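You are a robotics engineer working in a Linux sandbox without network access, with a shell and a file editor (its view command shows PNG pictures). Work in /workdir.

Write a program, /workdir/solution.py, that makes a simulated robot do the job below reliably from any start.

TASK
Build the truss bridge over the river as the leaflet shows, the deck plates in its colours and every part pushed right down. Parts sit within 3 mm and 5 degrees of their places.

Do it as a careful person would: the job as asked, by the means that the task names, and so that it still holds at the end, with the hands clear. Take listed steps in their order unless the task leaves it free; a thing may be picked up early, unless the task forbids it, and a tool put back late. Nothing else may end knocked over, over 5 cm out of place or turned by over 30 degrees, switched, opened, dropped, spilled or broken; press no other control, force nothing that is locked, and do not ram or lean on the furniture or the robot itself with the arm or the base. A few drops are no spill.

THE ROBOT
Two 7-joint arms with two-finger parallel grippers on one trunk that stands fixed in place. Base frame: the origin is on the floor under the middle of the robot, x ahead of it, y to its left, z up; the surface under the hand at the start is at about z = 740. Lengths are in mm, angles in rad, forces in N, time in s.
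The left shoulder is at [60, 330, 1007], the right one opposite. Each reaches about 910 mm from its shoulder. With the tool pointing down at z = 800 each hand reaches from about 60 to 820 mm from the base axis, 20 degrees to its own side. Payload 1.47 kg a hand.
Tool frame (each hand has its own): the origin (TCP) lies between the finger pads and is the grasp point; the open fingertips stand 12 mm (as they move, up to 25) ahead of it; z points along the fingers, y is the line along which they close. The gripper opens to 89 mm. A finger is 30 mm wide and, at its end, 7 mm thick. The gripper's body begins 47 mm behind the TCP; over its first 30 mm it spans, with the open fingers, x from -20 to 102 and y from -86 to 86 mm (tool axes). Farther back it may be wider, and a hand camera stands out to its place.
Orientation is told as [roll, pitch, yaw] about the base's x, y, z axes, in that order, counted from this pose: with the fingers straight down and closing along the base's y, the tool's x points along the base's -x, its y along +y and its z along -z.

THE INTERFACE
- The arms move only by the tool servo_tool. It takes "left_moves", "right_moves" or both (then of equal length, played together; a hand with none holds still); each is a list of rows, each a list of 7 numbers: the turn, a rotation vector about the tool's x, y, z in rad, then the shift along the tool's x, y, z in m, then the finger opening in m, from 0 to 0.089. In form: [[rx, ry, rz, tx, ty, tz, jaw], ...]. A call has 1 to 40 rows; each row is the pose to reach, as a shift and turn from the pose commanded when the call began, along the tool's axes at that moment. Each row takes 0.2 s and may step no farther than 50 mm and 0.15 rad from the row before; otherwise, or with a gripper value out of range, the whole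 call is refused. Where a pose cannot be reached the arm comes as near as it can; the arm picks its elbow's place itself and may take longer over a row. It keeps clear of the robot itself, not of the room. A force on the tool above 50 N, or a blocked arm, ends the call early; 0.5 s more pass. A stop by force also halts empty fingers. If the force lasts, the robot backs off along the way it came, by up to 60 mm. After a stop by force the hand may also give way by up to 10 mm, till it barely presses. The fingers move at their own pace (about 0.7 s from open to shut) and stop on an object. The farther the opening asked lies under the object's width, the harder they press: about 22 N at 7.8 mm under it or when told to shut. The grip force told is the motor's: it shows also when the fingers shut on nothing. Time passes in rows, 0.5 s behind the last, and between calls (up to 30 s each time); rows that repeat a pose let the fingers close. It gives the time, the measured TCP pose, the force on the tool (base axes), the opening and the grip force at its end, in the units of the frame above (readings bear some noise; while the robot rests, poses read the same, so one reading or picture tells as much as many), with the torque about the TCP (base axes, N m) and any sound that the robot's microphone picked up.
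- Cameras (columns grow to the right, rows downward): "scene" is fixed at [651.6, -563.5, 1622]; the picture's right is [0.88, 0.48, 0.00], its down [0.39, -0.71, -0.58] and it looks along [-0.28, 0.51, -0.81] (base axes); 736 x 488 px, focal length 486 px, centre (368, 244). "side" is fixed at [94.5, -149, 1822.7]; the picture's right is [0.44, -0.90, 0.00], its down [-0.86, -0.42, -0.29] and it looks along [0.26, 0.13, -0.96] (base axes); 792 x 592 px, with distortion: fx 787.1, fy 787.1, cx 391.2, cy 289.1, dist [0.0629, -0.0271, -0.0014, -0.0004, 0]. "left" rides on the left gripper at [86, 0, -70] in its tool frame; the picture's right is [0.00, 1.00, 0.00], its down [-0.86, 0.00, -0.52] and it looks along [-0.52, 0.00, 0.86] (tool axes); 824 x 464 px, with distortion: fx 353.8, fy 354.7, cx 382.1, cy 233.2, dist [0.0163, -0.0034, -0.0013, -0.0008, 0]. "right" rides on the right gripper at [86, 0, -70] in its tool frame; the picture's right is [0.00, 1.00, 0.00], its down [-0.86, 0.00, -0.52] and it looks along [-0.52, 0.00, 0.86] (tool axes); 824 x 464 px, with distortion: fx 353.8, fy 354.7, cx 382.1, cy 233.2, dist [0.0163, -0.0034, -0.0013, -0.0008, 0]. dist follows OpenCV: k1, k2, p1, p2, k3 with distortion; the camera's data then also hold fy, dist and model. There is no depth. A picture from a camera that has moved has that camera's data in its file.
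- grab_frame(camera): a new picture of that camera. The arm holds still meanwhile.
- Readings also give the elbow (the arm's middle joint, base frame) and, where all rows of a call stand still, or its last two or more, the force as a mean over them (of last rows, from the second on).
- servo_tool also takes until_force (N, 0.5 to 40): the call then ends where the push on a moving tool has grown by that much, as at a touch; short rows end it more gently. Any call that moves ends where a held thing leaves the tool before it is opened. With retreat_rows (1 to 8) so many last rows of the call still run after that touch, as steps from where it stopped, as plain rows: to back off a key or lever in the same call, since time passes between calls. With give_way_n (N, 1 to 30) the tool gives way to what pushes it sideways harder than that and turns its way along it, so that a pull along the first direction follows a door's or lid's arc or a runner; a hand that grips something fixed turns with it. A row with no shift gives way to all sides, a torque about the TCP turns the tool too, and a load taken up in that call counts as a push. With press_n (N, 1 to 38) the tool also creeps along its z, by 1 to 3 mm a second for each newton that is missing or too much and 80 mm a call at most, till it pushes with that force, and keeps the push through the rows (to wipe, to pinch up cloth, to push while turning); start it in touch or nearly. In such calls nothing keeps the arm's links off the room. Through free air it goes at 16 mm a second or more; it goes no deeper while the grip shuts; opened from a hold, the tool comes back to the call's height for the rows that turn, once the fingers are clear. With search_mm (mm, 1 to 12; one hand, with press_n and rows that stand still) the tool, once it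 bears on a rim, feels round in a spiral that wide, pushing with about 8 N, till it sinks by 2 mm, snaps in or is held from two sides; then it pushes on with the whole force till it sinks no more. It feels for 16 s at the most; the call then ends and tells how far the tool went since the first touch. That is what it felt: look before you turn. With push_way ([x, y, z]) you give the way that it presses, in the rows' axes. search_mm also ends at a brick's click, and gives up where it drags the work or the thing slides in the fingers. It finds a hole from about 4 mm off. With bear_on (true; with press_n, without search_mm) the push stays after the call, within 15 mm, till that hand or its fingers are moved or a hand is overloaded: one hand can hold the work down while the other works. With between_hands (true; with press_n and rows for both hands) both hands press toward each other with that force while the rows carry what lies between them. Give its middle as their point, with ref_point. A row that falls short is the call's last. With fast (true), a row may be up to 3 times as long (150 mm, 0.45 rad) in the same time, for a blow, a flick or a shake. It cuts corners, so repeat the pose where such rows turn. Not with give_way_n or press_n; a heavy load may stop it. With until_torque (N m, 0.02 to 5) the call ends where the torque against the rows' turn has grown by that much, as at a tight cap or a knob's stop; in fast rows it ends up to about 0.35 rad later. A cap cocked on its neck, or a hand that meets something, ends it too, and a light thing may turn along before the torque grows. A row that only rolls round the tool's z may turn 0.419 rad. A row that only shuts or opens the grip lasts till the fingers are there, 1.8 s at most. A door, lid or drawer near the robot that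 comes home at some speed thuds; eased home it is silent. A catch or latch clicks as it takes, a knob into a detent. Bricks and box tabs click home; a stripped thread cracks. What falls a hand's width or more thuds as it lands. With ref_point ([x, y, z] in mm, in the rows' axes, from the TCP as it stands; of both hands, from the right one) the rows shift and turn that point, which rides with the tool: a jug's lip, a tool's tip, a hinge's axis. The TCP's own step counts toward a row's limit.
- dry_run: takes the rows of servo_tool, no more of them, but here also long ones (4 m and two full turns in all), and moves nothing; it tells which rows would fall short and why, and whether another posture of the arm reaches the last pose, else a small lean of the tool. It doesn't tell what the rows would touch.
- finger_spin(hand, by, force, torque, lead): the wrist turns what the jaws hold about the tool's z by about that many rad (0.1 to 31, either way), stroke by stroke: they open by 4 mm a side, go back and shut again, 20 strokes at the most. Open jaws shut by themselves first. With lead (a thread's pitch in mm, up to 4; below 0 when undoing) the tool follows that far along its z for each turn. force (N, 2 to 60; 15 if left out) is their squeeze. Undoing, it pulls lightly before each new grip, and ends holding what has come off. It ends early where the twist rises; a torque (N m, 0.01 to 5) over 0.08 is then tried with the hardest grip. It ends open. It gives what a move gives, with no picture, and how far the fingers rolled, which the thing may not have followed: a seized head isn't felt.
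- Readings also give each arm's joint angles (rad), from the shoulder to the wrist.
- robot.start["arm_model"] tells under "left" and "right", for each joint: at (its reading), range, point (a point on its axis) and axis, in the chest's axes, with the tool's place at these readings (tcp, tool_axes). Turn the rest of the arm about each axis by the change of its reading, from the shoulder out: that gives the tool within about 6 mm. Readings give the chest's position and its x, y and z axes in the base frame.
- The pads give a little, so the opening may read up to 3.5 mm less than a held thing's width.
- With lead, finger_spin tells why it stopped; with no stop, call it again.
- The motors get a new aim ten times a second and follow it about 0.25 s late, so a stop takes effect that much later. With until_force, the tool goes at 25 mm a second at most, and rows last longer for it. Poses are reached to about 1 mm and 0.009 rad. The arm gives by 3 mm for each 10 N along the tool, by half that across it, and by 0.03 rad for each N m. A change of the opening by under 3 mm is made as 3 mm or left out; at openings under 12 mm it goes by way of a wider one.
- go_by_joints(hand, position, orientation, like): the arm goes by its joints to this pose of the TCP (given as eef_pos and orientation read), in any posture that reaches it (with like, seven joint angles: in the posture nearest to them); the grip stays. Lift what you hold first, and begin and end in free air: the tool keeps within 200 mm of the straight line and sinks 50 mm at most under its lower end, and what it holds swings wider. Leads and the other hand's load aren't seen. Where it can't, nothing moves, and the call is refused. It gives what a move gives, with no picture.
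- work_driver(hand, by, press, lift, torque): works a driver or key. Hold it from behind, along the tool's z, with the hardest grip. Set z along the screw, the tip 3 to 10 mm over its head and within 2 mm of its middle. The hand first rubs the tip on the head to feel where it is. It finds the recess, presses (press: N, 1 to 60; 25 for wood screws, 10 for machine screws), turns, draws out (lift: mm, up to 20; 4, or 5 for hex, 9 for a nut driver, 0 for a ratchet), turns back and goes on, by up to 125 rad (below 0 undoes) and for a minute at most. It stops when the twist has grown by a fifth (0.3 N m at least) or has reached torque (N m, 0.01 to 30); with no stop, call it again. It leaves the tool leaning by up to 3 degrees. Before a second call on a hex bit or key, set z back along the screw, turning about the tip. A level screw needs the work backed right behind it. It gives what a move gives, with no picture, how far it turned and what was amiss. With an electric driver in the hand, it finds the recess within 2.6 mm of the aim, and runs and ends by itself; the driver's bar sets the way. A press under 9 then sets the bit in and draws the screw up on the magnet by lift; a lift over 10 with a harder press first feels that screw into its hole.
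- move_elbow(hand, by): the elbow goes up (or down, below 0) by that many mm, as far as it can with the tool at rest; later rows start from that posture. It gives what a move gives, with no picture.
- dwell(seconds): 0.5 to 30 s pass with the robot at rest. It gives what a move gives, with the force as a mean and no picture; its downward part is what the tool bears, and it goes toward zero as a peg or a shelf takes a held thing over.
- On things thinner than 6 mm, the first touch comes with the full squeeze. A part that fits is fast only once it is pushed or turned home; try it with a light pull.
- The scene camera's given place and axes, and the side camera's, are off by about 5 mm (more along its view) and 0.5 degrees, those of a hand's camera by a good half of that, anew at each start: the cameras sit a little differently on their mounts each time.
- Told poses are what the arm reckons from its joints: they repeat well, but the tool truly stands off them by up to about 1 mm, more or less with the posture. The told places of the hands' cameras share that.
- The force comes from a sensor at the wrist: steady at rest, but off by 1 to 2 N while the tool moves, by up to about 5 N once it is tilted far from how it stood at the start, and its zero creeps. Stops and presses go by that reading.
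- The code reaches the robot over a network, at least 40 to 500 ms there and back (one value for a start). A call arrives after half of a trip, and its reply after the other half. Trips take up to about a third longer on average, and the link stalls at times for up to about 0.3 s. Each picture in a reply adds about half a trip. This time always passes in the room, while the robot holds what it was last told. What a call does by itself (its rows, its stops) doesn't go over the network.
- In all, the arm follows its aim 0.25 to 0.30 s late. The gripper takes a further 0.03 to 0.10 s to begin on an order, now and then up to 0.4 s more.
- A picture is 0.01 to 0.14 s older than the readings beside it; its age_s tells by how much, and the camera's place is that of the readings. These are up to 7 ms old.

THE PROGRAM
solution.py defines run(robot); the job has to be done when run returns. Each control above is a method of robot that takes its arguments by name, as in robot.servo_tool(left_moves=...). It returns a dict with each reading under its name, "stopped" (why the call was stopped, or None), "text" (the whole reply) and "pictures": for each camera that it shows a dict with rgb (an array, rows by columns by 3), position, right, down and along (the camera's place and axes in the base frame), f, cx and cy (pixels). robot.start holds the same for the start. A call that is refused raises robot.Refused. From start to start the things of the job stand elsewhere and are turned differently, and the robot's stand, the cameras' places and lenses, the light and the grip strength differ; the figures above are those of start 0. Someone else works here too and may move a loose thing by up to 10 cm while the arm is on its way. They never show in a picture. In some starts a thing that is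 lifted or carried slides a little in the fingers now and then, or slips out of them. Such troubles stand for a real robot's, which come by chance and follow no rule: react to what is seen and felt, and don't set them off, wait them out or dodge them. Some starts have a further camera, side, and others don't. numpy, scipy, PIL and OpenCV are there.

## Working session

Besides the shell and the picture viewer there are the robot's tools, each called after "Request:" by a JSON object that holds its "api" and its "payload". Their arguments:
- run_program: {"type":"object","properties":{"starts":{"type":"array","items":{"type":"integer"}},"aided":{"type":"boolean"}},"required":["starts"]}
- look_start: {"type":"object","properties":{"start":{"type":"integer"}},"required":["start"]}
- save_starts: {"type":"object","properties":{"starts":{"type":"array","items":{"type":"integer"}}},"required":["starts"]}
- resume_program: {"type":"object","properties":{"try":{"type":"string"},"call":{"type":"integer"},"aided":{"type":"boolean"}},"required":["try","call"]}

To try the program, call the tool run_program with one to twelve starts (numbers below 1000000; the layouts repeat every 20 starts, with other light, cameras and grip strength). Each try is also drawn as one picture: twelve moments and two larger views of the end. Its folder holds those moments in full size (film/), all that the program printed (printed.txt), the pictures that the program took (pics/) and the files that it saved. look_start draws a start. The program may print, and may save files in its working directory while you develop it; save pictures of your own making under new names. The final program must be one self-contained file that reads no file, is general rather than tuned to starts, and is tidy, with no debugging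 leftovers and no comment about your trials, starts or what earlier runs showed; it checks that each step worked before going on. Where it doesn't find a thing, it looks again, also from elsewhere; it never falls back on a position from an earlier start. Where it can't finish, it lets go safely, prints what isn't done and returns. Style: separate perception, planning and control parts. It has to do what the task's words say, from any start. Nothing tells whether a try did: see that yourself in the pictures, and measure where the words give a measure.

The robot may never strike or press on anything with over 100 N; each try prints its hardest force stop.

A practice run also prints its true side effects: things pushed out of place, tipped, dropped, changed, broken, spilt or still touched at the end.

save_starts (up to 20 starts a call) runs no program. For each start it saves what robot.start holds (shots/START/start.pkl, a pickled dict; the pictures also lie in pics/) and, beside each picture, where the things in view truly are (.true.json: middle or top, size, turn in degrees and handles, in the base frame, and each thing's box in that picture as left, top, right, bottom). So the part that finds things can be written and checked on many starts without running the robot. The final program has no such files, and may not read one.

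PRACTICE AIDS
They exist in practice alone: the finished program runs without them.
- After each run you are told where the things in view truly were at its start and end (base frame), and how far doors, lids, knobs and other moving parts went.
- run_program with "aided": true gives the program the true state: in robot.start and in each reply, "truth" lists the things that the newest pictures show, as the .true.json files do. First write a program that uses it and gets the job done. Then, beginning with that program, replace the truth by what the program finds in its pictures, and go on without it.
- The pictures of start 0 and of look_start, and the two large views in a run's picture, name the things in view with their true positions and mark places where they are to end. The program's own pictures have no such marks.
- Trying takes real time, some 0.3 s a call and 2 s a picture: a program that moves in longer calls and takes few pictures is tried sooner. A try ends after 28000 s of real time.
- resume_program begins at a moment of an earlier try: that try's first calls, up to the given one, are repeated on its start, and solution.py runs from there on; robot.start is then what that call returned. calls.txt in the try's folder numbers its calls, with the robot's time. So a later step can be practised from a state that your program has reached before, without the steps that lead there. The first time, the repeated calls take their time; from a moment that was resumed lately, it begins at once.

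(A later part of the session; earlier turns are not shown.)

```bash
cd /workdir && cat dev/p_view.py dev/q_find.py
```

```text
# ----------------------------------------------------------------------------
# Perception: pictures and the fitting of shapes to their edges
# ----------------------------------------------------------------------------

# Each tint is a region of log(red / green), log(blue / green), bounded by lines.
TINTS = {
    "red": [(1, 0, 0.55)],
    "yellow": [(-0.7, -0.7, 0.3), (1, 0, -0.17)],
    "blue": [(-0.7, 0.7, 0.25), (0, 1, 0.08)],
    "green": [(-1, 0, 0.15), (0, -1, 0.18)],
    "wood": [(0.7, -0.7, 0.12), (0.7, 0.7, -0.34), (-1, 0, -0.58), (1, 0, -0.1)],
}


class View:
    """One picture from a hand's camera, which has its seat in the frame of the tool."""

    def __init__(self, picture, tool, opening, seat, cast=None):
        self.tool, self.frame = tool, tool @ seat
        self.focal = np.array([picture["f"], picture.get("fy", picture["f"])])
        self.centre = np.array([picture["cx"], picture["cy"]]) - 0.5
        self.distortion = np.array(picture.get("dist", np.zeros(5)), float)
        self.tone = cv2.GaussianBlur(np.asarray(picture["rgb"], np.float32), (0, 0), 0.7)
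        self.size = np.array(self.tone.shape[1::-1])
        self.chroma = np.log((self.tone[..., ::2] + 8) / (self.tone[..., 1:2] + 8))
        self.cast = np.median(self.chroma[::8, ::8], (0, 1)) if cast is None else cast
        self.blockers = fingers(opening).grown(1).moved(tool)
        self.masks = {}

    @property
    def eye(self):
        return self.frame[:3, 3]

    def project(self, points):
        local = (points - self.eye) @ self.frame[:3, :3]
        flat = np.clip(local[..., :2] / np.maximum(local[..., 2:], 1.0), -2, 2)
        x, y = flat[..., 0], flat[..., 1]
        k1, k2, p1, p2, k3 = self.distortion
        r2 = x * x + y * y
        gain = 1 + r2 * (k1 + r2 * (k2 + r2 * k3))
        bent = np.stack([x * gain + 2 * p1 * x * y + p2 * (r2 + 2 * x * x),
                         y * gain + 2 * p2 * x * y + p1 * (r2 + 2 * y * y)], -1)
        return bent * self.focal + self.centre

    def on_level(self, pixels, z):
        """Where the rays through these pixels meet a level plane."""
        matrix = np.vstack([np.c_[np.diag(self.focal), self.centre], EZ])
        flat = cv2.undistortPoints(np.reshape(pixels, (-1, 1, 2)).astype(float), matrix,
                                   self.distortion)[:, 0]
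        rays = np.c_[flat, np.ones(len(flat))] @ self.frame[:3, :3].T
        return self.eye + rays * (z - self.eye[2]) / np.minimum(rays[:, 2:], -0.05)

    def shows(self, points, border=3):
        pixels = self.project(points)
        inside = ((pixels > border) & (pixels < self.size - 1 - border)).all(-1)
        return inside & ((points - self.eye) @ self.frame[:3, 2] > 10) & \
            ~self.blockers.hide(points, self.eye)

    def mask(self, tint):
        """How surely (0 to 1) each pixel has that tint."""
        if tint not in self.masks:
            red, blue = np.moveaxis(self.chroma - self.cast, 2, 0)
            overexposed = self.tone[..., 0] > 248
            red = np.where(overexposed, np.maximum(red, np.minimum(-0.8 * blue, 0.15)), red)
            inside = np.min([a * red + b * blue - limit for a, b, limit in TINTS[tint]], 0)
            self.masks[tint] = np.clip(0.5 + inside / 0.1, 0, 1).astype(np.float32)
        return self.masks[tint]

    def covered(self, solids):
        """The pixels on which some solids appear."""
        image = np.zeros(self.size[::-1], np.uint8)
        for corners in solids.corners():
            cv2.fillConvexPoly(image, cv2.convexHull(self.project(corners).astype(np.int32)), 1)
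        return image > 0


def sample(image, pixels):
    grid = np.asarray(pixels, np.float32).reshape(len(pixels), -1, 2)
    values = cv2.remap(image, grid, None, cv2.INTER_LINEAR, borderMode=cv2.BORDER_REPLICATE)
    return values.reshape(pixels.shape[:-1] + image.shape[2:])


def edge_normals(view, points, along, outward):
    """Edge points in a picture: their pixels, the way across the edge (outward in an
    outline), their motion that way per mm of shift, and which lie in the outline."""
    pixels = view.project(points)
    motion = (view.project(points[:, None] + 0.1 * np.eye(3)) - pixels[:, None]) / 0.1
    normal = unit(np.einsum("ni,nij->nj", along, motion))[:, ::-1] * [1, -1]
    leaving = np.einsum("ni,nij,nj->n", outward, motion, normal)
    normal[leaving < 0] *= -1
    return pixels, normal, np.einsum("nij,nj->ni", motion, normal), leaving != 0


def match_edges(view, shape, frame, reach, blockers=Solids(), mask=None):
    """Finds in a picture the edges of a shape that lies about at `frame`.

    Gives the edge points, how each moves across its edge per mm of shift, how far
    off (px) the edge was found, and how clear it is (0 to 1).
    """
    pixel_size = np.linalg.norm(frame[:3, 3] - view.eye) / view.focal[0]
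    points, along, outward = shape.edges(frame, view.eye, creases=reach < 3 or reach * pixel_size < 2.3)
    shown = view.shows(points) & ~blockers.hide(points, view.eye)
    points = points[shown]
    if not len(points):
        return points, points, np.zeros(0), np.zeros(0)
    pixels, normal, motion, outline = edge_normals(view, points, along[shown], outward[shown])
    tangent = normal[:, ::-1] * [1, -1]

    steps = np.arange(-2 * reach - 4, 2 * reach + 5) / 2
    line = pixels[:, None] + normal[:, None] * steps[:, None]
    profile = sum(sample(view.tone, line + k * tangent[:, None]) for k in (-1.2, 0, 1.2)) / 3
    slope = np.linalg.norm(profile[:, 5:-3] - profile[:, 3:-5], axis=2)
    slope /= np.sqrt(profile[:, 4:-4].mean(2) / 128 + 0.1)
    merit = np.sqrt(slope) * np.exp(-0.5 * (steps[4:-4] / (0.6 * reach)) ** 2)
    fitting = np.ones_like(merit)
    if mask is not None:
        own = sample(mask, line)
        before, after = own[:, :-8], own[:, 8:]
        fitting = 0.2 + 0.8 * np.where(outline[:, None], before * (1 - after), np.maximum(before, after))
    peaks = (slope[:, 1:-1] >= slope[:, :-2]) & (slope[:, 1:-1] > slope[:, 2:])
    best = np.argmax((merit * fitting)[:, 1:-1] * peaks, 1) + 1
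    before, at, after = (slope[np.arange(len(best)), best + k] for k in (-1, 0, 1))
    offset = steps[4:-4][best] + np.clip((after - before) / (4 * (2 * at - before - after) + 1e-6), -0.5, 0.5)
    clarity = peaks.any(1) * fitting[np.arange(len(best)), best] * at ** 2 / (at ** 2 + 8 ** 2)
    return points, motion, offset, clarity


def levers(points, motion, centre, axes):
    """How edge points move in the picture as their body shifts and turns about `centre`."""
    return np.c_[motion @ axes, np.cross(points - centre, motion) @ axes]


def robust_step(jacobian, offset, clarity, reach, strayed, spread):
    """The change that best explains the offsets, held back by a prior of that spread."""
    step, stiffness = np.zeros(len(spread)), 1 / np.square(spread)
    for scale in np.geomspace(reach, max(0.4, reach / 5), 5):
        weight = clarity / (1 + ((offset - jacobian @ step) / scale) ** 2) ** 2 / 1.5
        step = np.linalg.solve((jacobian.T * weight) @ jacobian + np.diag(stiffness),
                               (jacobian.T * weight) @ offset - stiffness * strayed)
    return step


def fit(views, shape, frame, spread, reaches, blockers=Solids(), tint=None, axes=np.eye(3)):
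    """Refines a pose. `spread` is its uncertainty along and about the given axes."""
    strayed = np.zeros(6)
    for reach in reaches:
        found = [match_edges(view, shape, frame, reach, blockers, tint and view.mask(tint))
                 for view in views]
        points, motion, offset, clarity = map(np.concatenate, zip(*found))
        step = robust_step(levers(points, motion, frame[:3, 3], axes), offset, clarity,
                           reach, strayed, spread)
        strayed += step
        frame = pose(frame[:3, 3] + axes @ step[:3], rot(axes @ step[3:]) @ frame[:3, :3])
    return frame


def support(views, shape, frame, blockers=Solids()):
    """The share of a shape's visible edge points that the pictures bear out.

    Lengthwise and crosswise edges count alike, so that any long strip does not pass.
    """
    found = [match_edges(view, shape, frame, 2, blockers) for view in views]
    _, motion, offset, clarity = map(np.concatenate, zip(*found))
    lengthwise = np.abs(unit(motion) @ frame[:3, 0]) < 0.05
    matched = clarity * np.exp(-offset ** 2 / np.maximum(1.5, 0.25 * np.square(motion).sum(1)))
    return np.mean([(matched[group].sum() + 1) / (group.sum() + 3)
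                    for group in (lengthwise, ~lengthwise)])


def calibrate(views, seat, frame):
    """Fits a hand camera's seat together with the pose of the base, whose height is known."""
    spread = [4, 4, 4, 0.01, 0.01, 0.01, 10, 10, 0.05, 0.003, 0.003, 0.05]
    strayed = np.zeros(12)
    for reach in (14, 10, 6, 4, 3, 2, 2):
        rows = []
        for view in views:
            view.frame = view.tool @ seat
            points, motion, offset, clarity = match_edges(view, BASE, frame, reach)
            rows.append((np.c_[-levers(points, motion, view.eye, view.frame[:3, :3]),
                               levers(points, motion, frame[:3, 3], frame[:3, :3])], offset, clarity))
        step = robust_step(*map(np.concatenate, zip(*rows)), reach, strayed, spread)
        strayed += step
        seat, frame = nudged(seat, step[:6]), nudged(frame, step[6:])
    return seat, pose(frame[:3, 3], align(frame[:3, 2], EZ) @ frame[:3, :3])


# ----------------------------------------------------------------------------
# Perception: finding things
# ----------------------------------------------------------------------------

class Sketch:
    """The coarse look of a thing: the edges of its main box and spots of known tint.

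    The first spot is the anchor from which a search starts.
    """

    def __init__(self, size, spots=None):
        self.shape = Shape("sketch", size, sum(size) / 18)
        self.shape.box((0, 0, 0), size)
        self.step = 14 / np.linalg.norm(size)
        steps = [np.linspace(-1, 1, 1 + 2 * int(np.ceil(side / max(size) * 2))) * (side / 2 - 4)
                 for side in size]
        inner = np.array(sorted(itertools.product(*steps), key=np.linalg.norm))
        self.spots = spots or {None: inner}

    def tints(self, tint):
        return [name or tint for name in self.spots]

    def probes(self, view, frame):
        """What to look for at a pose: groups of pixels, each with its layer and its weight.

        Layers 0 to 7 are edges by direction, 8 is the lack of the first tint, and the
        tints follow.
        """
        pixels, normal, _, outline = edge_normals(view, *self.shape.edges(frame, view.eye))
        groups = [(pixels, np.round(np.arctan2(normal[:, 1], normal[:, 0]) * 8 / np.pi) % 8, 0.45),
                  ((pixels + 6 * normal)[outline], 8, 0.2)]
        return groups + [(view.project(apply(frame, spots)), 9 + k, 0.35 / len(self.spots))
                         for k, spots in enumerate(self.spots.values())]


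def edge_layers(view):
    """For eight directions: how clearly an edge of that direction runs near each pixel."""
    scaled = np.sqrt(view.tone * 128)
    right, down = (cv2.Sobel(scaled, -1, *order, scale=0.25) for order in ((1, 0), (0, 1)))
    xx, xy, yy = ((a * b).sum(2) for a, b in ((right, right), (right, down), (down, down)))
    layers = []
    for angle in np.arange(8) * np.pi / 4:
        power = np.maximum((xx - yy) * np.cos(angle) + 2 * xy * np.sin(angle) - 0.5 * (xx + yy), 0)
        clear = (power / (power + 40)).astype(np.float32)
        layers.append(cv2.GaussianBlur(cv2.dilate(clear, np.ones((3, 3))), (0, 0), 1.5))
    return layers


def scan(view, sketch, tint, stances, ground, ignored=Solids()):
    """Rough poses at which a picture may show a thing, the likeliest first.

    A stance is a list of attitudes with the height of the anchor over the ground.
    """
    masks = [view.mask(name) for name in sketch.tints(tint)]
    layers = np.array(edge_layers(view) + [1 - masks[0]] + masks)
    layers[:, view.covered(view.blockers)] = 0.45
    border = 300
    layers = np.pad(layers, ((0, 0), (border, border), (border, border)), constant_values=0.35)
    strides = np.array([1, layers.shape[2]])
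    seeds = (cv2.blur(masks[0], (5, 5)) > 0.6) & ~view.covered(view.blockers + ignored)
    seeds = 2 * np.argwhere(seeds[::2, ::2])[:, ::-1]
    if not len(seeds):
        return []
    anchor = next(iter(sketch.spots.values()))[0]
    found = []
    for attitudes, height in stances:
        places = ground(view, seeds, height)
        usable = np.isfinite(places[:, 2])
        pixels, places = seeds[usable], places[usable]
        tiles = pixels // 64 @ [1, 64]
        scores, turns = np.zeros(len(pixels)), np.zeros(len(pixels), int)
        for tile in np.unique(tiles):
            members = np.nonzero(tiles == tile)[0]
            middle = places[members].mean(0)
            starts = (pixels[members] + border) @ strides
            results = np.zeros((len(attitudes), len(members)))
            for result, axes in zip(results, attitudes):
                for probes, layer, weight in sketch.probes(view, pose(middle - axes @ anchor, axes)):
                    offsets = np.clip(np.round(probes - view.project(middle)), -border, border)
                    offsets = (offsets @ strides + layer * layers[0].size).astype(int)
                    result += weight * layers.take(starts[:, None] + offsets).mean(1)
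            scores[members], turns[members] = results.max(0), results.argmax(0)
        for _ in range(5):
            if not scores.any():
                break
            best = scores.argmax()
            axes = attitudes[turns[best]]
            found.append((scores[best], pose(places[best] - axes @ anchor, axes)))
            scores[np.linalg.norm(places - places[best], axis=1) < 18] = 0
    return sorted(found, key=lambda item: -item[0])


SKETCHES = {shape: Sketch(shape.size) for shape in (PIER, GIRDER, PLATE, TIE)}
SKETCHES[BASE] = Sketch(BASE.size, {"blue": grid((0, -35, 35, -70, 70), (0, -40, 40), [7]),
                                    "green": grid((-145, -125, -90, 90, 125, 145), (-40, 40), [7])})
SKETCHES[PLAN] = Sketch(PLAN.size, {"green": grid((86, -86, 55, -55), (0, -28, 28), [0])[:8],
                                    "blue": grid((-35, -12, 12, 35), (-28, 28), [0])})
SKETCHES[TRUSS] = Sketch(TRUSS.size, {"green": grid((16, -16, 48, -48, 80, -80, 112, -112), [0], [0]),
                                      "wood": grid(range(-90, 91, 30), [0], (-33, 33))})
RESTS = {PIER: (EZ, EY, EX), GIRDER: (EZ,), PLATE: (EZ,), TRUSS: (EY,), TIE: (EZ, EY, EX)}
HALF_TURN = pose(axes=rot(EX * np.pi))
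LOOKALIKES = {PIER: [HALF_TURN], TIE: [pose(axes=rot(EX * k * np.pi / 2)) for k in (1, 2, 3)],
              GIRDER: [pose((x, 0, 0)) for x in np.arange(-7, 8) * 44 / 3 if x]}


def stances(shape):
    """The ways in which a loose part may lie, for `scan`."""
    yaws = np.arange(0, 2 * np.pi if shape is TRUSS else np.pi, SKETCHES[shape].step)
    return [([rot(EZ * yaw) @ align(up, EZ) for yaw in yaws],
             (shape.solids.corners() @ up).max()) for up in RESTS[shape]]


def credit(views, shape, tint, frame, blockers=Solids()):
    """How well (0 to 1) the pictures bear out a thing at a pose, by its edges and its tints."""
    sketch, tinted = SKETCHES[shape], [np.zeros(0)]
    spots = apply(frame, np.concatenate(list(sketch.spots.values())))
    for view in views:
        pixels = view.project(spots[view.shows(spots) & ~blockers.hide(spots, view.eye)])
        if len(pixels):
            shares = np.max([sample(view.mask(name), pixels) for name in sketch.tints(tint)], 0)
            tinted.append(shares[sample(view.tone, pixels)[:, 1] < 245])
    tinted = np.concatenate(tinted)
    agreeing = (tinted.sum() + 0.5) / (len(tinted) + 0.5)
    return support(views, shape, frame, blockers) * (0.4 + 0.6 * agreeing)


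def showing(views, frame):
    """The views that show the middle of a thing."""
    return [view for view in views if view.shows(frame[None, :3, 3], 10)[0]]


def find_flat_thing(views, shape, attitudes, height):
    """The pose of the base or of the leaflet's plan, or None if no view shows it."""
    rough = [(score, frame, view) for view in views for score, frame in
             scan(view, SKETCHES[shape], None, [(attitudes, height)],
                  lambda view, pixels, height: view.on_level(pixels, TABLE_HEIGHT + height))]
    if not rough:
        return None
    score, frame, view = max(rough, key=lambda item: item[0])
    return fit([view], shape, frame, [8, 8, 1, 0.003, 0.003, 0.1], (9, 6, 4, 2)) if score > 0.72 else None


def find_base(views):
    attitudes = [rot(EZ * yaw) for yaw in np.arange(-np.pi, 0, SKETCHES[BASE].step)]
    return find_flat_thing(views, BASE, attitudes, BOARD_THICKNESS + BASE.size[2])


def find_plan(views, site):
    attitudes = [site[:3, :3] @ rot(EZ * yaw) @ PLAN_ON_LEAFLET[:3, :3]
                 for yaw in np.arange(-0.6, 0.61, 0.06)]
    return find_flat_thing(views, PLAN, attitudes, PLAN_ON_LEAFLET[2, 3])


def read_plan(views, frame):
    """The tints of the deck plates in the leaflet's plan, or None if one is not clear."""
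    tints = []
    for x in PLATE_PLACES:
        points = apply(frame, PLAN_SCALE * grid(x + np.arange(-16, 17, 4), range(-18, 19, 6), [0]))
        seen = [(view, points[view.shows(points)]) for view in views]
        seen = [(view, view.project(shown)) for view, shown in seen if len(shown) > 30]
        shares = [max((sample(view.mask(tint), pixels).mean() for view, pixels in seen), default=0)
                  for tint in PLATE_TINTS]
        if max(shares) < 0.35:
            return None
        tints.append(PLATE_TINTS[np.argmax(shares)])
    return tints


def board_cast(views, site):
    """A camera's colour cast, from the grey board on both sides of the base."""
    points = apply(site, grid([*range(-370, -170, 8), *range(174, 374, 8)], range(-120, 175, 8), [-7]))
    return np.median(np.concatenate([sample(view.chroma, view.project(points))[view.shows(points)]
                                     for view in views]), 0)
```

```bash
cd /workdir && cat dev/r_bench.py dev/c_kin.py
```

```text
class Part:
    def __init__(self, shape, tint, frame):
        self.shape, self.tint, self.frame = shape, tint, frame
        self.seated = self.stuck = False

    @property
    def solids(self):
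        return self.shape.solids.moved(self.frame)


def mirrored(*spans):
    return Solids.spanning(*[(side * x0, side * x1, *rest) for x0, x1, *rest in spans
                             for side in (-1, 1)])


class Bench:
    """What is known of the workplace.

    The site frame lies in the middle of the base, with x along the bridge and y away
    from the robot.
    """

    GROUNDS = Solids.spanning((-800, 800, -172, 800, -60, -18), (-380, 380, -130, 180, -18, -7),
                              (-160, 160, -55, 55, -7, 7))
    FITTINGS = mirrored(
        (142, 166, 56, 64, -7, 2), (142, 166, -64, -56, -7, 2),
        (161, 168, 38, 64, -7, 2), (161, 168, -64, -38, -7, 2),
        (217, 227, 64.5, 135.5, -7, 4), (242, 252, 64.5, 135.5, -7, 4),
        (217, 252, 64.5, 74, -7, 4), (217, 252, 126, 135.5, -7, 4),
        (87, 123, 92, 98.5, -7, 6), (87, 123, 107.5, 148.5, -7, 6), (87, 123, 157.5, 164, -7, 6))
    # Room is left for what belongs to the work at the neighbouring places of the table.
    NEIGHBOURS = Solids.spanning((-660, -449, 96, 332, -18, 23), (-660, -440, 366, 590, -18, 85),
                                 (476, 1000, 270, 336, -18, 108), (630, 1050, 380, 600, -18, 250))
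    LEAFLET = Solids(pose(axes=PLAN_ON_LEAFLET[:3, :3]) @ pose((0, 153, -3)), (212, 155, 4)) + \
        Solids.spanning((-212, 212, 50, 195, 0, 90), (-212, 212, 100, 195, 90, 175),
                        (-212, 212, 150, 195, 175, 265))
    RACK = [pose((0, y, 43.5)) for y in (103, 153)]
    ENOUGH = 0.53

    def __init__(self, site):
        self.site = site
        self.grounds = self.GROUNDS.moved(site)
        self.fittings = (self.FITTINGS + self.NEIGHBOURS).moved(site)
        self.leaflet = Solids()
        self.slots = {k: (TRUSS, site @ slot) for k, slot in enumerate(self.RACK)}
        self.parts = [Part(shape, "wood", frame) for shape, frame in self.slots.values()]
        self.refuted = []

    @property
    def table(self):
        return self.site[2, 3] - 18

    def standing(self, *left_out):
        """Everything that stands on the table, board and base, but for some parts."""
        return sum((part.solids for part in self.parts if part not in left_out),
                   self.fittings + self.leaflet)

    def obstacles(self, *left_out):
        return self.grounds + self.standing(*left_out)

    def floors(self):
        """The level surfaces on which a loose part may lie, the lowest first."""
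        decks = [part.solids[0].grown([0, 2, 9]) for part in self.parts
                 if part.seated and part.shape is GIRDER]
        return sum(decks, self.grounds)

    def ground(self, view, pixels, height):
        """The points that the pixels show at a height over a floor; NaN out of the work area."""
        floors = self.floors()
        points = view.on_level(pixels, self.table + height)
        for level in floors.frames[1:, 2, 3] + floors.halves[1:, 2]:
            higher = view.on_level(pixels, level + height)
            above = floors.height(higher) > level - 1
            points[above] = higher[above]
        local = apply(inverse(self.site), points)
        points[(np.abs(local[:, :2] - [0, 170]) > [600, 345]).any(1)] = np.nan
        return points

    def slot_at(self, shape, frame):
        """The slot, in the rack or in the bridge, in which a part at that pose about stands."""
        return next((slot for kind, slot in self.slots.values() if kind is shape
                     and (np.abs(frame[:3, 3] - slot[:3, 3]) < [7, 7, 15]).all()
                     and frame[2, 2] > 0.95 and abs(frame[:3, 0] @ slot[:3, 0]) > 0.98), None)

    def laid_flat(self, shape, frame):
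        """The nearest pose in which a part lies on one of its faces, or sits in its slot."""
        up, floors, slot = upper_face(frame), self.floors(), self.slot_at(shape, frame)
        floors = floors[floors.frames[:, 2, 3] < max(frame[2, 3], self.table)]
        level = max(floors.height(frame[None, :3, 3])[0], self.table)
        height = level - (shape.solids.corners() @ up).min() if slot is None else slot[2, 3]
        return pose([*frame[:2, 3], height], align(frame[:3, :3] @ up, EZ) @ frame[:3, :3])

    def slope(self, shape, frame):
        """The tilt (a rotation vector) that the ground under a part would give it."""
        points = apply(frame, grid(*[np.linspace(-0.5, 0.5, 7)] * 3) * (shape.size + 4))
        heights = np.maximum((self.grounds + self.fittings).height(points), self.table)
        terms = np.c_[points[:, :2] - frame[:2, 3], np.ones(len(points))]
        rise_x, rise_y, _ = np.linalg.lstsq(terms, heights, rcond=None)[0]
        return np.array([rise_y, -rise_x, 0])

    def locate(self, views, part, reach):
        """Fits a loose part, lying flat if the pictures allow it; gives its credit and pose."""
        shape, blockers, obstacles = part.shape, self.standing(part), self.obstacles(part)
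        reaches = (reach, reach * 2 // 3, 4, 3, 2, 2)

        def trial(start, spread, bonus, sunk):
            frame = fit(views, shape, start, spread, reaches, blockers, part.tint)
            slotted = self.slot_at(shape, frame) is not None
            room = 0 if slotted else shape.solids.moved(frame).clearance(obstacles)
            if not -sunk < room < 7 or np.isinf(self.grounds.height(frame[None, :3, 3])[0]):
                return 0.0, frame
            bonus += 0.02 * (frame[2, 2] > 0.7) - 0.02 * max(0, abs(room) - 2)
            return credit(views, shape, part.tint, frame, blockers) + bonus, frame

        flat, free = [5, 5, 0.05, 1e-4, 1e-4, 0.2], [5, 5, 3, 0.15, 0.15, 0.2]
        laid = self.laid_flat(shape, part.frame)
        trials = [trial(laid, flat, 0.04 if self.slot_at(shape, laid) is None else 0.08, 2.5)]
        slope = self.slope(shape, laid)
        if trials[0][0] < 0.7 or np.abs(slope).max() > 0.01:
            trials.append(trial(part.frame, free, 0, 9))
        if np.abs(slope).max() > 0.05:
            for gain in (0.8, 1.6):
                leaning = pose(laid[:3, 3], rot(gain * slope) @ laid[:3, :3])
                leaning[2, 3] -= min(0, shape.solids.moved(leaning).clearance(self.grounds))
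                trials.append(trial(leaning, free, 0, 9))
        return max(trials, key=lambda item: item[0])

    def candidates(self, views, shape, tint, thorough):
        """The parts of one kind that the pictures may show, with their credits."""
        ignored = self.leaflet if thorough else self.standing() + self.grounds[2]
        rough = [item for view in views for item in
                 scan(view, SKETCHES[shape], tint, stances(shape), self.ground, ignored)]
        rough += [(1.0, slot) for kind, slot in self.slots.values()
                  if kind is shape and showing(views, slot)
                  and all(gap(part.frame, slot)[0] > 10 for part in self.parts)]
        tried, found, trials_left = [], [], 24 if thorough else 10
        for score, frame in sorted(rough, key=lambda item: -item[0]):
            if score < 0.6 or not trials_left:
                break
            rivals = [gap(part.frame, frame)[0] for worth, part in found
                      if worth > self.ENOUGH and part.solids.clearance(shape.solids.moved(frame)) < 0]
            if min(rivals, default=0) > 15 or any(
                    np.abs(frame[:3, 3] - other[:3, 3]).max() < 6 and
                    np.abs(np.diag(frame[:3, :3].T @ other[:3, :3])).min() > 0.95 for other in tried):
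                continue
            tried.append(frame)
            trials_left -= not rivals
            for start in (frame, frame @ HALF_TURN) if shape in (PIER, TIE) else (frame,):
                part = Part(shape, tint, start)
                worth, part.frame = self.locate(showing(views, start) or views, part, 7)
                doubts = sum(shape is other.shape and gap(part.frame, other.frame)[0] < 8
                             for other in self.refuted)
                found.append((worth - 0.05 * doubts, part))
        return sorted(found, key=lambda item: -item[0])

    def loose(self):
        return [part for part in self.parts if not part.seated]

    def lacking(self, kit):
        """How many parts of each kind are yet to be found. One that can't be moved may be a mirage."""
        found = Counter((part.shape, part.tint) for part in self.parts if not part.stuck)
        return Counter(kit) - found

    def forget(self, part):
        self.parts.remove(part)
        self.refuted.append(part)

    def confirm(self, views, part, reach):
        """Refits a loose part, also in the poses that look alike; tells whether it shows."""
        before, trials = part.frame, []
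        for other in [pose(), *LOOKALIKES.get(part.shape, [])]:
            part.frame = before @ other
            trials.append(self.locate(views, part, reach))
        worth, frame = max(trials, key=lambda item: item[0])
        part.frame = frame if worth > self.ENOUGH else before
        return worth > self.ENOUGH

    def follow(self, views, part, spread, axes, starts, enough):
        """Refits a part that need not lie flat, from several poses; tells whether it shows."""
        blockers, trials = self.standing(part), []
        for start in starts:
            frame = fit(views, part.shape, start, spread, (12, 8, 6, 5, 4, 3, 2), blockers, part.tint, axes)
            trials.append((credit(views, part.shape, part.tint, frame, blockers), frame))
        worth, frame = max(trials, key=lambda item: item[0])
        part.frame = frame if worth > enough else part.frame
        return worth > enough

    def follow_in_hand(self, views, part, tool):
        """Refits a part between the fingers, where it may have slid down or pivoted."""
        pivots = [tool @ pose(axes=rot(EY * angle)) @ inverse(tool) for angle in (0, -0.04, 0.04, -0.12, 0.12)]
        starts = [shifted(pivot @ part.frame, -slide * EZ) for pivot in pivots for slide in (0, 5, 10)]
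        return self.follow(views, part, [2.5, 0.4, 4, 0.01, 0.06, 0.01], tool[:3, :3], starts, 0.45)

    def follow_released(self, views, part):
        """Refits a part that was let go in its place, where it may stand too high."""
        starts = [shifted(part.frame, rise * EZ) for rise in (0, 6)]
        return self.follow(views, part, [2, 2, 3, 0.04, 0.04, 0.04], np.eye(3), starts, 0.45)

    def follow_seated(self, views, part, height):
        """Refits a part of the bridge, which has a little play at its known height."""
        level = pose([*part.frame[:2, 3], self.site[2, 3] + height],
                     align(part.frame[:3, 2], EZ) @ part.frame[:3, :3])
        part.frame = fit(views, part.shape, level, [1.2, 1.2, 0.6, 0.002, 0.002, 0.015], (5, 3, 2, 2),
                         self.standing(part), part.tint)

    def in_full_view(self, views, part):
        points = apply(part.frame, grid(*[(-0.4, 0.4)] * 2, [0.4]) * part.shape.size)
        others = self.standing(part)
        return [view for view in views
                if (view.shows(points) & ~others.hide(points, view.eye)).mean() > 0.7]

    def refresh(self, views, part):
        """Refits the loose parts around one, which may be in the fingers' way."""
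        for other in self.loose():
            if other is not part and other.solids.clearance(part.solids, 45) < 45:
                seeing = self.in_full_view(views, other)
                if seeing:
                    worth, frame = self.locate(seeing, other, 9)
                    other.frame = frame if worth > self.ENOUGH else other.frame

    def update(self, views, kit, thorough=False):
        """Forgets the loose parts that have gone and looks for all that are missing."""
        for part in self.loose():
            seeing = self.in_full_view(views, part)
            if seeing and not self.confirm(seeing, part, 7):
                self.parts.remove(part)
        for (shape, tint), missing in self.lacking(kit).items():
            for worth, part in self.candidates(views, shape, tint, thorough):
                free = self.slot_at(shape, part.frame) is not None or part.solids.clearance(self.standing()) > -5
                if missing and worth > self.ENOUGH and free and \
                        all(gap(part.frame, other.frame)[0] > 10 for other in self.parts):
                    self.parts.append(part)
                    missing -= 1


# ----------------------------------------------------------------------------
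# Planning: the arms' kinematics
# ----------------------------------------------------------------------------

class Chain:
    """Kinematics of one arm. Postures are sought with the elbow upright."""

    LEVER = 200.0
    MARGINS = np.array([[0.1, 0.1, 0.1, 0.75, 0.1, 0.1, 0.15], [0.1, 0.1, 0.1, 0.03, 0.1, 0.1, 0.15]])

    def __init__(self, model, chest):
        self.zero = np.array(model["at"])
        self.limits = np.array(model["range"])
        self.points = apply(chest, model["point"])
        self.axes = unit(model["axis"]) @ chest[:3, :3].T
        axes = Rotation.from_matrix(np.array(model["tool_axes"]).T).as_matrix()
        self.tool = chest @ pose(model["tcp"], axes)
        self.shoulder = self.points[0]
        self.side = np.sign(self.shoulder[1])

    def forward(self, joints):
        """The tool's pose, with a point on each joint's axis and the axes."""
        turn, shift, points, axes = np.eye(3), np.zeros(3), [], []
        for point, axis, angle in zip(self.points, self.axes, joints - self.zero):
            points.append(turn @ point + shift)
            axes.append(turn @ axis)
            turn = turn @ rot(axis * angle)
            shift = points[-1] - turn @ point
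        return pose(shift, turn) @ self.tool, np.array(points), np.array(axes)

    def follow(self, tool, joints):
        """The posture nearest to the given one that reaches a pose, or None."""
        joints = np.array(joints, float)
        for _ in range(25):
            reached, points, axes = self.forward(joints)
            error = np.r_[tool[:3, 3] - reached[:3, 3],
                          self.LEVER * rotvec(tool[:3, :3] @ reached[:3, :3].T)]
            if np.linalg.norm(error) < 0.5:
                return joints
            jacobian = np.vstack([np.cross(axes, reached[:3, 3] - points).T, self.LEVER * axes.T])
            damping = np.diag([50, 50, 5e4, 50, 50, 50, 50])
            step = np.linalg.solve(jacobian.T @ jacobian + damping, jacobian.T @ error)
            joints += step / max(1.0, np.abs(step).max() / 0.4)
        return None

    def posture(self, tool):
        """Joint angles for a pose, or None where it is out of reach."""
        yaw, lean = yaw_and_lean(tool[:3, :3])
        wrist = tool[:3, 3] - 200 * tool[:3, 2]
        bearing = np.arctan2(*(wrist - self.shoulder)[1::-1])
        joints = np.array([-self.side * bearing, 0.2, 0, 2.1, 0, 0.85,
                           self.side * wrap(yaw - bearing - np.pi)])
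        steps = 1 + int(np.linalg.norm(lean) / 0.5)
        for share in np.arange(1, steps + 1) / steps:
            axes = rot(lean * share) @ tool_axes(yaw)
            joints = self.follow(pose(wrist + 200 * axes[:, 2], axes), joints)
            if joints is None:
                return None
        joints[6] = wrap(joints[6])
        return joints

    def leeway(self, joints):
        """How far the nearest joint stands from the end of its range, less a margin."""
        return min((joints - self.limits[:, 0] - self.MARGINS[0]).min(),
                   (self.limits[:, 1] - joints - self.MARGINS[1]).min())

    def reaches(self, tool):
        joints = self.posture(tool)
        return joints is not None and self.limits[3, 0] + 0.6 < joints[3] < self.limits[3, 1]

    def forearm(self, joints):
        _, points, _ = self.forward(joints)
        reach = points[5] - points[3]
        return Solids(pose(points[3] + reach / 2, align(EZ, unit(reach))),
                      (55, 55, np.linalg.norm(reach) / 2 + 55))

    def bearing(self, position):
        return np.arctan2(position[1] - self.shoulder[1], position[0] - self.shoulder[0])

    def wrist_turn(self, tool, near):
        """The tool's yaw from the middle of the wrist's range, wound as near as may be to `near`."""
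        yaw = yaw_and_lean(tool[:3, :3])[0]
        return near + wrap(yaw - self.bearing(tool[:3, 3]) - np.pi - near)

    def between(self, ends, turns, count):
        """Poses at even steps from one pose to another, with the wrist's turn at each given."""
        leans = [yaw_and_lean(tool[:3, :3])[1] for tool in ends]
        poses = [ends[0]]
        for share in np.arange(1, count + 1) / count:
            position, wound, lean = (first * (1 - share) + last * share for first, last in
                                     ([tool[:3, 3] for tool in ends], turns, leans))
            poses.append(pose(position, rot(lean) @ tool_axes(wound + self.bearing(position) + np.pi)))
        return poses

    def path(self, start, joints, stops, stride, turn):
        """Poses on the straight ways through some stops, turning as the wrist's range allows."""
        poses, wound = [start], self.wrist_turn(start, self.side * joints[6])
        for stop in stops:
            distance, angle = gap(poses[-1], stop)
            if distance < 0.01 and angle < 1e-4:
                continue
            posture = self.posture(stop) if angle > 0.2 or distance > 150 else None
            turns = wound, self.wrist_turn(stop, wound if posture is None else self.side * posture[6])
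            count = int(np.ceil(max(distance / stride, abs(turns[1] - turns[0]) / turn / 2, 1)))
            while True:
                leg = self.between((poses[-1], stop), turns, count)
                widest = max(gap(a, b)[1] for a, b in zip(leg, leg[1:]))
                if widest <= turn:
                    break
                count = int(count * widest / turn) + 1
            poses, wound = poses + leg[1:] + leg[-1:] * (stop is not stops[-1]), turns[1]
        return poses[1:] or [start]
```

```bash
cd /workdir && cat dev/e_plan.py
```

```text
# ----------------------------------------------------------------------------
# Planning: the order of building, grasps and routes
# ----------------------------------------------------------------------------

STANDOFF = 80.0


class Place:
    """Where a part goes. It sits by two points of its own on the places under it."""

    def __init__(self, shape, tint, position, yaw, seats):
        self.shape, self.tint, self.seats = shape, tint, seats
        self.nominal = pose(position, rot(EZ * yaw))
        self.part = None

    @property
    def name(self):
        kind = f"{self.tint} plate" if self.shape is PLATE else self.shape.name
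        return f"the {kind} at ({self.nominal[0, 3]:.0f}, {self.nominal[1, 3]:.0f}) on the base"

    @property
    def supports(self):
        return list(dict.fromkeys(under for under, _ in self.seats))

    def goal(self):
        """The part's pose on the supports as they were last seen."""
        own = np.array([point for _, point in self.seats], float)
        found = np.array([apply(under.part.frame @ inverse(under.nominal) @ self.nominal, point)
                          for under, point in self.seats])
        yaws = [np.arctan2(*(points[1] - points[0])[1::-1]) for points in (own, found)]
        axes = rot(EZ * (yaws[1] - yaws[0]))
        return pose(found.mean(0) - axes @ own.mean(0), axes)

    def turned_like(self, frame):
        """A part fits both ways round: gives the half turn, or none, that relates a pose to the goal."""
        return pose(axes=rot(EZ * np.pi * (frame[:3, 0] @ self.goal()[:3, 0] < 0)))

    def seats_well(self, frame, rise=2.5):
        """Whether a part at that pose is in its place and right down.

        Pegs and slots leave a part that is right down no room to be off sideways by a little.
        """
        errors = np.array([apply(frame @ self.turned_like(frame), point) - apply(self.goal(), point)
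                           for _, point in self.seats])
        return np.abs(errors).max() < 5.5 and errors[:, 2].max() < rise and frame[2, 2] > np.cos(0.08)


def building_steps(base, tints):
    """The leaflet's steps in their order; each is a list of places."""
    ground, crosswise = Place(BASE, None, (0, 0, 0), 0, []), np.pi / 2
    ground.part = base
    piers = [Place(PIER, "wood", (x, 0, 27), crosswise, [(ground, (a, 0, -20)) for a in (-25, 25)])
             for x in PIER_PLACES]
    girder = Place(GIRDER, "wood", (0, 0, 52), 0,
                   [(pier, (x, 0, -5)) for pier, x in zip(piers, PIER_PLACES)])
    plates = [Place(PLATE, tint, (x, 0, 62), 0, [(girder, (0, y, -5)) for y in (-14, 14)])
              for x, tint in zip(PLATE_PLACES, tints)]
    trusses = [Place(TRUSS, "wood", (0, y, 84.5), 0,
                     [(pier, (x, 0, -37.5)) for pier, x in zip(piers, PIER_PLACES)])
               for y in TRUSS_PLACES]
    ties = [Place(TIE, "wood", (x, 0, 124), crosswise,
                  [(truss, (y, 0, -2)) for truss, y in zip(trusses, TRUSS_PLACES)])
            for x in TIE_PLACES]
    return [piers, [girder], plates[2:4], plates[1::3], plates[::5], trusses[:1], trusses[1:],
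            ties[::2], ties[1:2]]


class Grasp:
    """A way to hold a part. `hold` is the tool's pose in the part's frame."""

    def __init__(self, hold, width, cost):
        self.hold, self.width, self.cost = hold, width, cost


def pad_contact(shape, tip):
    """Where pads whose tips are at that pose would meet a part: its width between them,
    its middle, the area touched and the centre of that area. None if they do not grip."""
    points = apply(tip, grid(np.arange(-17, 17.1, 2), [0], np.arange(1, -36, -2)))
    inside = (np.abs(apply(inverse(tip), points)[:, 0]) < 15.5) & (apply(inverse(tip), points)[:, 2] < 0)
    solids, across = shape.solids, tip[:3, 1]
    local = (points - solids.frames[:, None, :3, 3]) @ solids.frames[:, :3, :3]
    own_across = np.abs(across @ solids.frames[:, :3, :3])
    met = ((np.abs(local) < solids.halves[:, None]) | (own_across[:, None] > 0.9)).all(2)
    faces, areas = [], []
    for side in (-1, 1):
        extent = side * solids.frames[:, :3, 3] @ across + (own_across * solids.halves).sum(1)
        heights = np.where(met, extent[:, None], -np.inf).max(0)
        faces.append(heights.max())
        areas.append(inside & (heights > heights.max() - 0.3))
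    both = areas[0] & areas[1]
    if both.sum() * 4 < 80:
        return None
    return sum(faces), (faces[1] - faces[0]) / 2, both.sum() * 4, points[both].mean(0)


@functools.cache
def grasps(shape, up):
    """The grasps of a part that has that face up, the surest first."""
    up, found = np.array(up), []
    thickness = shape.size @ np.abs(up)
    for across in np.vstack([np.eye(3), -np.eye(3)]):
        if abs(across @ up) > 0.5 or shape.size @ np.abs(across) > 76:
            continue
        side = np.cross(across, up)
        length = min(shape.size @ np.abs(side), 130)
        for pitch, offset, share in itertools.product(
                np.radians(np.arange(-60, 61, 15)),
                (0, -0.15, 0.15, -0.25, 0.25, -0.35, 0.35, -0.42, 0.42), (1, 0.8, 0.62, 0.45, 0.3)):
            corner = 15 * abs(np.sin(pitch))
            depth = share * min(thickness - 1.5, 19 + corner)
            approach = -np.cos(pitch) * up - np.sin(pitch) * side
            tip = pose(offset * length * side + (thickness / 2 - depth + corner) * up,
                       np.array([np.cross(across, approach), across, approach]).T)
            contact = pad_contact(shape, tip)
            if contact:
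                width, middle, area, centre = contact
                hold = nudged(tip, [0, middle, -finger_reach(width - 2), 0, 0, 0])
                lever = abs(centre @ side) * (0.04 if shape is not TIE else 0.02)
                found.append(Grasp(hold, width, 2 * abs(pitch) + lever + 300 / area + 2 * (1 - share)))
    return sorted(found, key=lambda grasp: grasp.cost)


class Move:
    """One carry of a part, to its place in the bridge or to a spot on the board."""

    def __init__(self, hand, part, grasp, jaw, target, release, place):
        self.hand, self.part, self.grasp, self.jaw = hand, part, grasp, jaw
        self.target, self.release, self.place = target, release, place
        self.pick, self.width, self.origin = part.frame @ grasp.hold, grasp.width, part.frame


class Drag:
    """A slide of a part under the shut fingertips, to where it can be grasped."""

    def __init__(self, hand, part, pick, shift):
        self.hand, self.part, self.pick, self.shift = hand, part, pick, shift
        self.jaw, self.width, self.origin = 0.0, 0.0, part.frame


def backed(tool, distance):
    return shifted(tool, -distance * tool[:3, 2])


class Planner:
    OUTSKIRTS = mirrored((505, 900, -185, 600, -18, 4), (560, 900, -185, 600, -18, 100))
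    SPOTS = np.vstack([grid(range(200, 351, 25), range(-90, 151, 30), [0]),
                       grid((420, 460), range(-60, 181, 40), [0]), grid((0, 50, 100), [-95], [0])])

    def __init__(self, bench, chains):
        self.bench, self.chains = bench, chains
        self.outskirts = self.OUTSKIRTS.moved(bench.site)
        self.failed = []

    def hands_for(self, position):
        """The hands that may work at a position, the nearer first."""
        left = position[1] - self.bench.site[1, 3] * 0.7
        hands = HANDS if left > 0 else HANDS[::-1]
        return hands if abs(left) < 130 else hands[:1]

    def reach_cost(self, hand, tool):
        chain = self.chains[hand]
        joints = chain.posture(tool)
        if joints is None or chain.leeway(joints) < 0 or \
                chain.forearm(joints).clearance(self.bench.leaflet) < 15:
            return np.inf
        return 2 * max(0, 0.2 - chain.leeway(joints))

    def tool_cost(self, hand, tool, width, spares, obstacles):
        """What speaks against closing or opening the fingers at a pose, and the opening for it."""
        if tool[2, 2] > -0.45 or abs(tool[2, 1]) > 0.45 or \
                fingers(width).moved(tool).clearance(obstacles, 1) < 0.3:
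            return np.inf, None
        options = []
        for rank, spare in enumerate(spares):
            shape = gripper(width + spare)
            swept = sum((shape.moved(backed(tool, back)) for back in (20, 45, STANDOFF)), shape.moved(tool))
            if swept.clearance(obstacles, 1) > 0.3:
                tight = shape.grown([2.5, 2.5, 0]).moved(tool).clearance(obstacles, 1) < 0
                options.append((0.5 * rank + 1.2 * tight + (swept.clearance(self.outskirts, 1) < 0),
                                width + spare))
                if not tight:
                    break
        if not options:
            return np.inf, None
        cost, jaw = min(options)
        cost += 2 * sum(gap(tool, other)[0] < 10 and gap(tool, other)[1] < 0.2 for other in self.failed)
        lift = np.clip(self.bench.table + 130 - tool[2, 3], 40, 90) * EZ
        stops = [tool, shifted(tool, lift), backed(tool, STANDOFF)]
        if tool[2, 2] > -0.95:
            stops.append(shifted(stops[2], lift / 2))
        return cost + 2 * max(self.reach_cost(hand, stop) for stop in stops), jaw

    def direct(self, part, place, limit):
        """The best single carry of a part into its place, if one costs less than the limit."""
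        obstacles, goal = self.bench.obstacles(part), place.goal()
        goals = [goal, nudged(goal, [0, 0, 0, 0, 0, np.pi])]
        if part.shape is PLATE and part.frame[2, 2] < 0:
            part.frame = part.frame @ HALF_TURN
        lowest, best = limit, None
        for rank, hand in enumerate(self.hands_for(part.frame[:3, 3])):
            for grasp in grasps(part.shape, tuple(upper_face(part.frame))):
                if grasp.cost >= lowest:
                    break
                cost = grasp.cost + 0.5 * rank + 2 * np.arccos(np.clip(-grasp.hold[2, 2], -1, 1)) ** 2
                if cost >= lowest:
                    continue
                ends = [(*self.tool_cost(hand, goal @ grasp.hold, grasp.width, (12, 7), obstacles), goal)
                        for goal in goals]
                end_cost, release, goal = min(ends, key=lambda end: end[0])
                if cost + end_cost >= lowest:
                    continue
                start_cost, jaw = self.tool_cost(hand, part.frame @ grasp.hold, grasp.width,
                                                 (18, 9), obstacles)
                if cost + end_cost + start_cost < lowest:
                    lowest = cost + end_cost + start_cost
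                    best = Move(hand, part, grasp, jaw, goal, release, place)
        return best

    def free_poses(self, hand, part, up):
        """Poses on the board with that face up and room around them, the roomiest first."""
        side, standing, found = -self.chains[hand].side, self.bench.standing(part), []
        for spot, yaw in itertools.product(self.SPOTS * [side, 1, 1], np.arange(4) * np.pi / 4):
            frame = self.bench.site @ pose(spot + 40 * EZ, rot(EZ * yaw) @ align(up, EZ))
            frame = self.bench.laid_flat(part.shape, frame)
            room = part.shape.solids[0].moved(frame).clearance(standing + self.bench.grounds[2], 45)
            if room > 14 and np.abs(self.bench.slope(part.shape, frame)).max() < 0.01:
                found.append((room - 0.03 * np.hypot(abs(spot[0]) - 230, spot[1]), frame))
        found.sort(key=lambda item: -item[0])
        return [frame @ pose(axes=rot(up * turn)) for _, frame in found for turn in (0, np.pi)]

    def set_down(self, hand, grasp, poses, obstacles):
        """The carries with one grasp that end in one of some poses."""
        for target in poses:
            cost, release = self.tool_cost(hand, target @ grasp.hold, grasp.width, (20,), obstacles)
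            if cost < 1.5:
                yield target, release

    def leads_on(self, part, frame, suits):
        before, part.frame = part.frame, frame
        suited = suits(part)
        part.frame = before
        return suited

    def dragged(self, part, suits):
        """A drag after which `suits` holds, or None."""
        obstacles, middle = self.bench.obstacles(part), part.frame[:3, 3]
        if part.shape is TRUSS:
            return None
        central = np.linalg.norm(part.solids.frames[:, :2, 3] - middle[:2], axis=1) < 12
        top = part.solids.corners()[central, :, 2].max()
        hand, touches = self.hands_for(middle)[0], []
        for lean, swing, turn in itertools.product((0.3, 0.55, -0.3, 0.85), (0, -0.6, 0.6), (0, np.pi)):
            heading = self.chains[hand].bearing(middle) + swing
            tool = pose(middle, rot(EZ * heading) @ rot(-EY * lean) @ tool_axes(turn))
            corners = fingers(0).moved(tool).corners().reshape(-1, 3)
            tip = corners[corners[:, 2] < corners[:, 2].min() + 0.5].mean(0)
            touches.append(shifted(tool, [*middle[:2], top] - tip))
        touches = sorted(((self.tool_cost(hand, tool, 0, (4,), obstacles)[0] + 2 * tool[2, 2], tool)
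                          for tool in touches), key=lambda touch: touch[0])
        for shift in np.vstack([far * spokes(8) for far in (45, 90, 140)]) @ self.bench.site[:3, :3].T:
            rooms = [part.solids.moved(pose(share * shift + 2 * EZ)).clearance(obstacles, 1)
                     for share in np.linspace(0, 1, 7)]
            if min(rooms) < min(rooms[0], 1) - 0.5:
                continue
            usable = [tool for cost, tool in touches[:4] if np.isfinite(
                cost + self.tool_cost(hand, shifted(tool, shift), 0, (4,), obstacles)[0])]
            if usable and self.leads_on(part, shifted(part.frame, shift), suits):
                return Drag(hand, part, usable[0], shift)
        return None

    def carrying_grasps(self, hand, part, ups, obstacles):
        """The best few grasps with which a part can be set down with one of some faces up."""
        up, options, usable = upper_face(part.frame), [], []
        for grasp, new_up in itertools.product(grasps(part.shape, tuple(up)), ups):
            lean = np.arccos(np.clip(-grasp.hold[:3, 2] @ new_up, -1, 1))
            if lean < 1.1 and abs(grasp.hold[:3, 1] @ new_up) < 0.5:
                options.append((grasp.cost + 4 * lean ** 2 * (new_up @ up < 0.5), grasp, new_up))
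        for cost, grasp, new_up in sorted(options, key=lambda option: option[0]):
            if len(usable) >= 6 and cost > usable[5][0]:
                break
            lowest = (gripper(grasp.width).moved(grasp.hold).corners() @ new_up).min()
            room = lowest - (part.shape.solids.corners() @ new_up).min()
            if room > 1:
                extra, jaw = self.tool_cost(hand, part.frame @ grasp.hold, grasp.width, (18, 9), obstacles)
                if np.isfinite(extra):
                    usable.append((cost + extra + (room < 2.5), grasp, new_up, jaw))
                    usable.sort(key=lambda option: option[0])
        return [option[1:] for option in usable[:6]]

    def staged(self, part, ups, suits):
        """A carry to a free spot, with one of some faces up, after which `suits` holds."""
        obstacles = self.bench.obstacles(part)
        for hand in self.hands_for(part.frame[:3, 3]):
            free = {tuple(up): self.free_poses(hand, part, up)[:120] for up in ups}
            for grasp, up, jaw in self.carrying_grasps(hand, part, ups, obstacles):
                ends = self.set_down(hand, grasp, free[tuple(up)], obstacles)
                for target, release in itertools.islice(ends, 4):
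                    if self.leads_on(part, target, suits):
                        return Move(hand, part, grasp, jaw, target, release, None)
        return None

    def towards(self, part, place):
        """The carry into its place, or one that tips a lying part on towards upright."""
        move, up = self.direct(part, place, 4.5), upper_face(part.frame)
        if move is None and part.shape in (PIER, TIE) and up[2] < 0.5:
            move = self.staged(part, [EZ] if up[0] else [EX, -EX], lambda part: self.towards(part, place))
        return move

    def by_carrying(self, part, place):
        return (self.towards(part, place)
                or self.staged(part, [upper_face(part.frame)], lambda part: self.towards(part, place))
                or self.direct(part, place, 9))

    def making_room(self, part, suits):
        """A move of a loose neighbour after which `suits` holds, or None."""
        for other in self.bench.loose():
            if other is not part and other.solids.clearance(part.solids, 70) < 70 and \
                    self.leads_on(other, shifted(other.frame, -1000 * EZ), suits):
                move = self.staged(other, [upper_face(other.frame)], suits) or self.dragged(other, suits)
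                if move:
                    return move
        return None

    def plan(self, part, place):
        """The next thing to do to bring a part into its place, or None."""
        def suits(_):
            return self.by_carrying(part, place)

        return suits(part) or self.making_room(part, suits) or self.dragged(part, suits)

    def revise(self, move):
        """Adapts a move to the part's newly measured pose; tells whether it is still good."""
        distance, angle = gap(move.origin, move.part.frame)
        move.pick, move.origin = move.part.frame @ inverse(move.origin) @ move.pick, move.part.frame
        cost, _ = self.tool_cost(move.hand, move.pick, move.width, (move.jaw - move.width,),
                                 self.bench.obstacles(move.part))
        return distance < 10 and angle < 0.2 and np.isfinite(cost)

    def lookouts(self, hand, target, distance, turn):
        """Tool poses from which the hand's camera sees a point: from above and from two sides."""
        chain, obstacles, found = self.chains[hand], self.bench.obstacles(), []
        for pitches in ((0.45, 0.2), (0, 0.2, 0.45), (0, 0.2, 0.45)):
            for pitch, yaw in itertools.product(pitches, np.array([3, 2, 6, 1, 5, 7, 4]) * np.pi / 4):
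                yaw = chain.bearing(target) + chain.side * (yaw + turn)
                axes = tool_axes(yaw, pitch)
                eye = target - distance * axes @ CAMERA_SIGHT
                tool = pose(eye - axes @ CAMERA_SEAT, axes)
                if all(abs(wrap(yaw - other)) > 1.2 for other, _ in found) and \
                        gripper(89).moved(tool).clearance(obstacles) > 25 and \
                        not self.bench.leaflet.hide(target[None], eye)[0] and \
                        np.isfinite(self.reach_cost(hand, tool)):
                    found.append((yaw, tool))
                    break
        return [tool for _, tool in sorted(found, key=lambda item: chain.side * item[0])]

    def aside(self, hand, tool, opening):
        """A pose beside the given one for a second picture, or None."""
        obstacles, ways = self.bench.obstacles(), (70 * tool[:3, 1], -70 * tool[:3, 1])
        for way, rise in itertools.product(sorted(ways, key=lambda way: way[0]), (10, 40)):
            poses = [shifted(tool, share * (way + rise * EZ)) for share in (0.3, 0.6, 1)]
            if all(gripper(opening).moved(stop).clearance(obstacles) > 12 for stop in poses) and \
                    np.isfinite(self.reach_cost(hand, poses[-1])):
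                return poses[-1]
        return None

    def route(self, hand, start, joints, goal, load, obstacles, lowest):
        """Poses to pass on the way to a goal: up, across and down. `load` rides on the tool."""
        chain, options = self.chains[hand], []

        def room(first, stops):
            poses = [first] + chain.path(first, joints, stops, 20, 0.15)
            return min(load.moved(tool).clearance(obstacles, 15) for tool in poses), poses

        def raised(tool, height):
            return shifted(tool, EZ * max(0, height - load.moved(tool).corners()[..., 2].min()))

        for height, bulge in itertools.product(self.bench.table + np.arange(lowest, 300, 20), (0, 70, -70, 140)):
            ends = raised(start, height), raised(goal, height)
            across, poses = room(ends[0], ends[1:])
            stops = [*ends, goal]
            if bulge:
                stops.insert(1, shifted(poses[len(poses) // 2], -bulge * self.bench.site[:3, 1]))
                across, poses = room(ends[0], stops[1:3])
            if across < 3 or not all(chain.reaches(tool) for tool in poses[4::4] + poses[-1:]):
                continue
            if all(room(low, [high])[0] > min(3, room(low, [low])[0] - 1)
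                   for low, high in zip((start, goal), ends)):
                if across >= 15:
                    return stops
                options.append((across, stops))
        return max(options, key=lambda option: option[0])[1] if options else None
```

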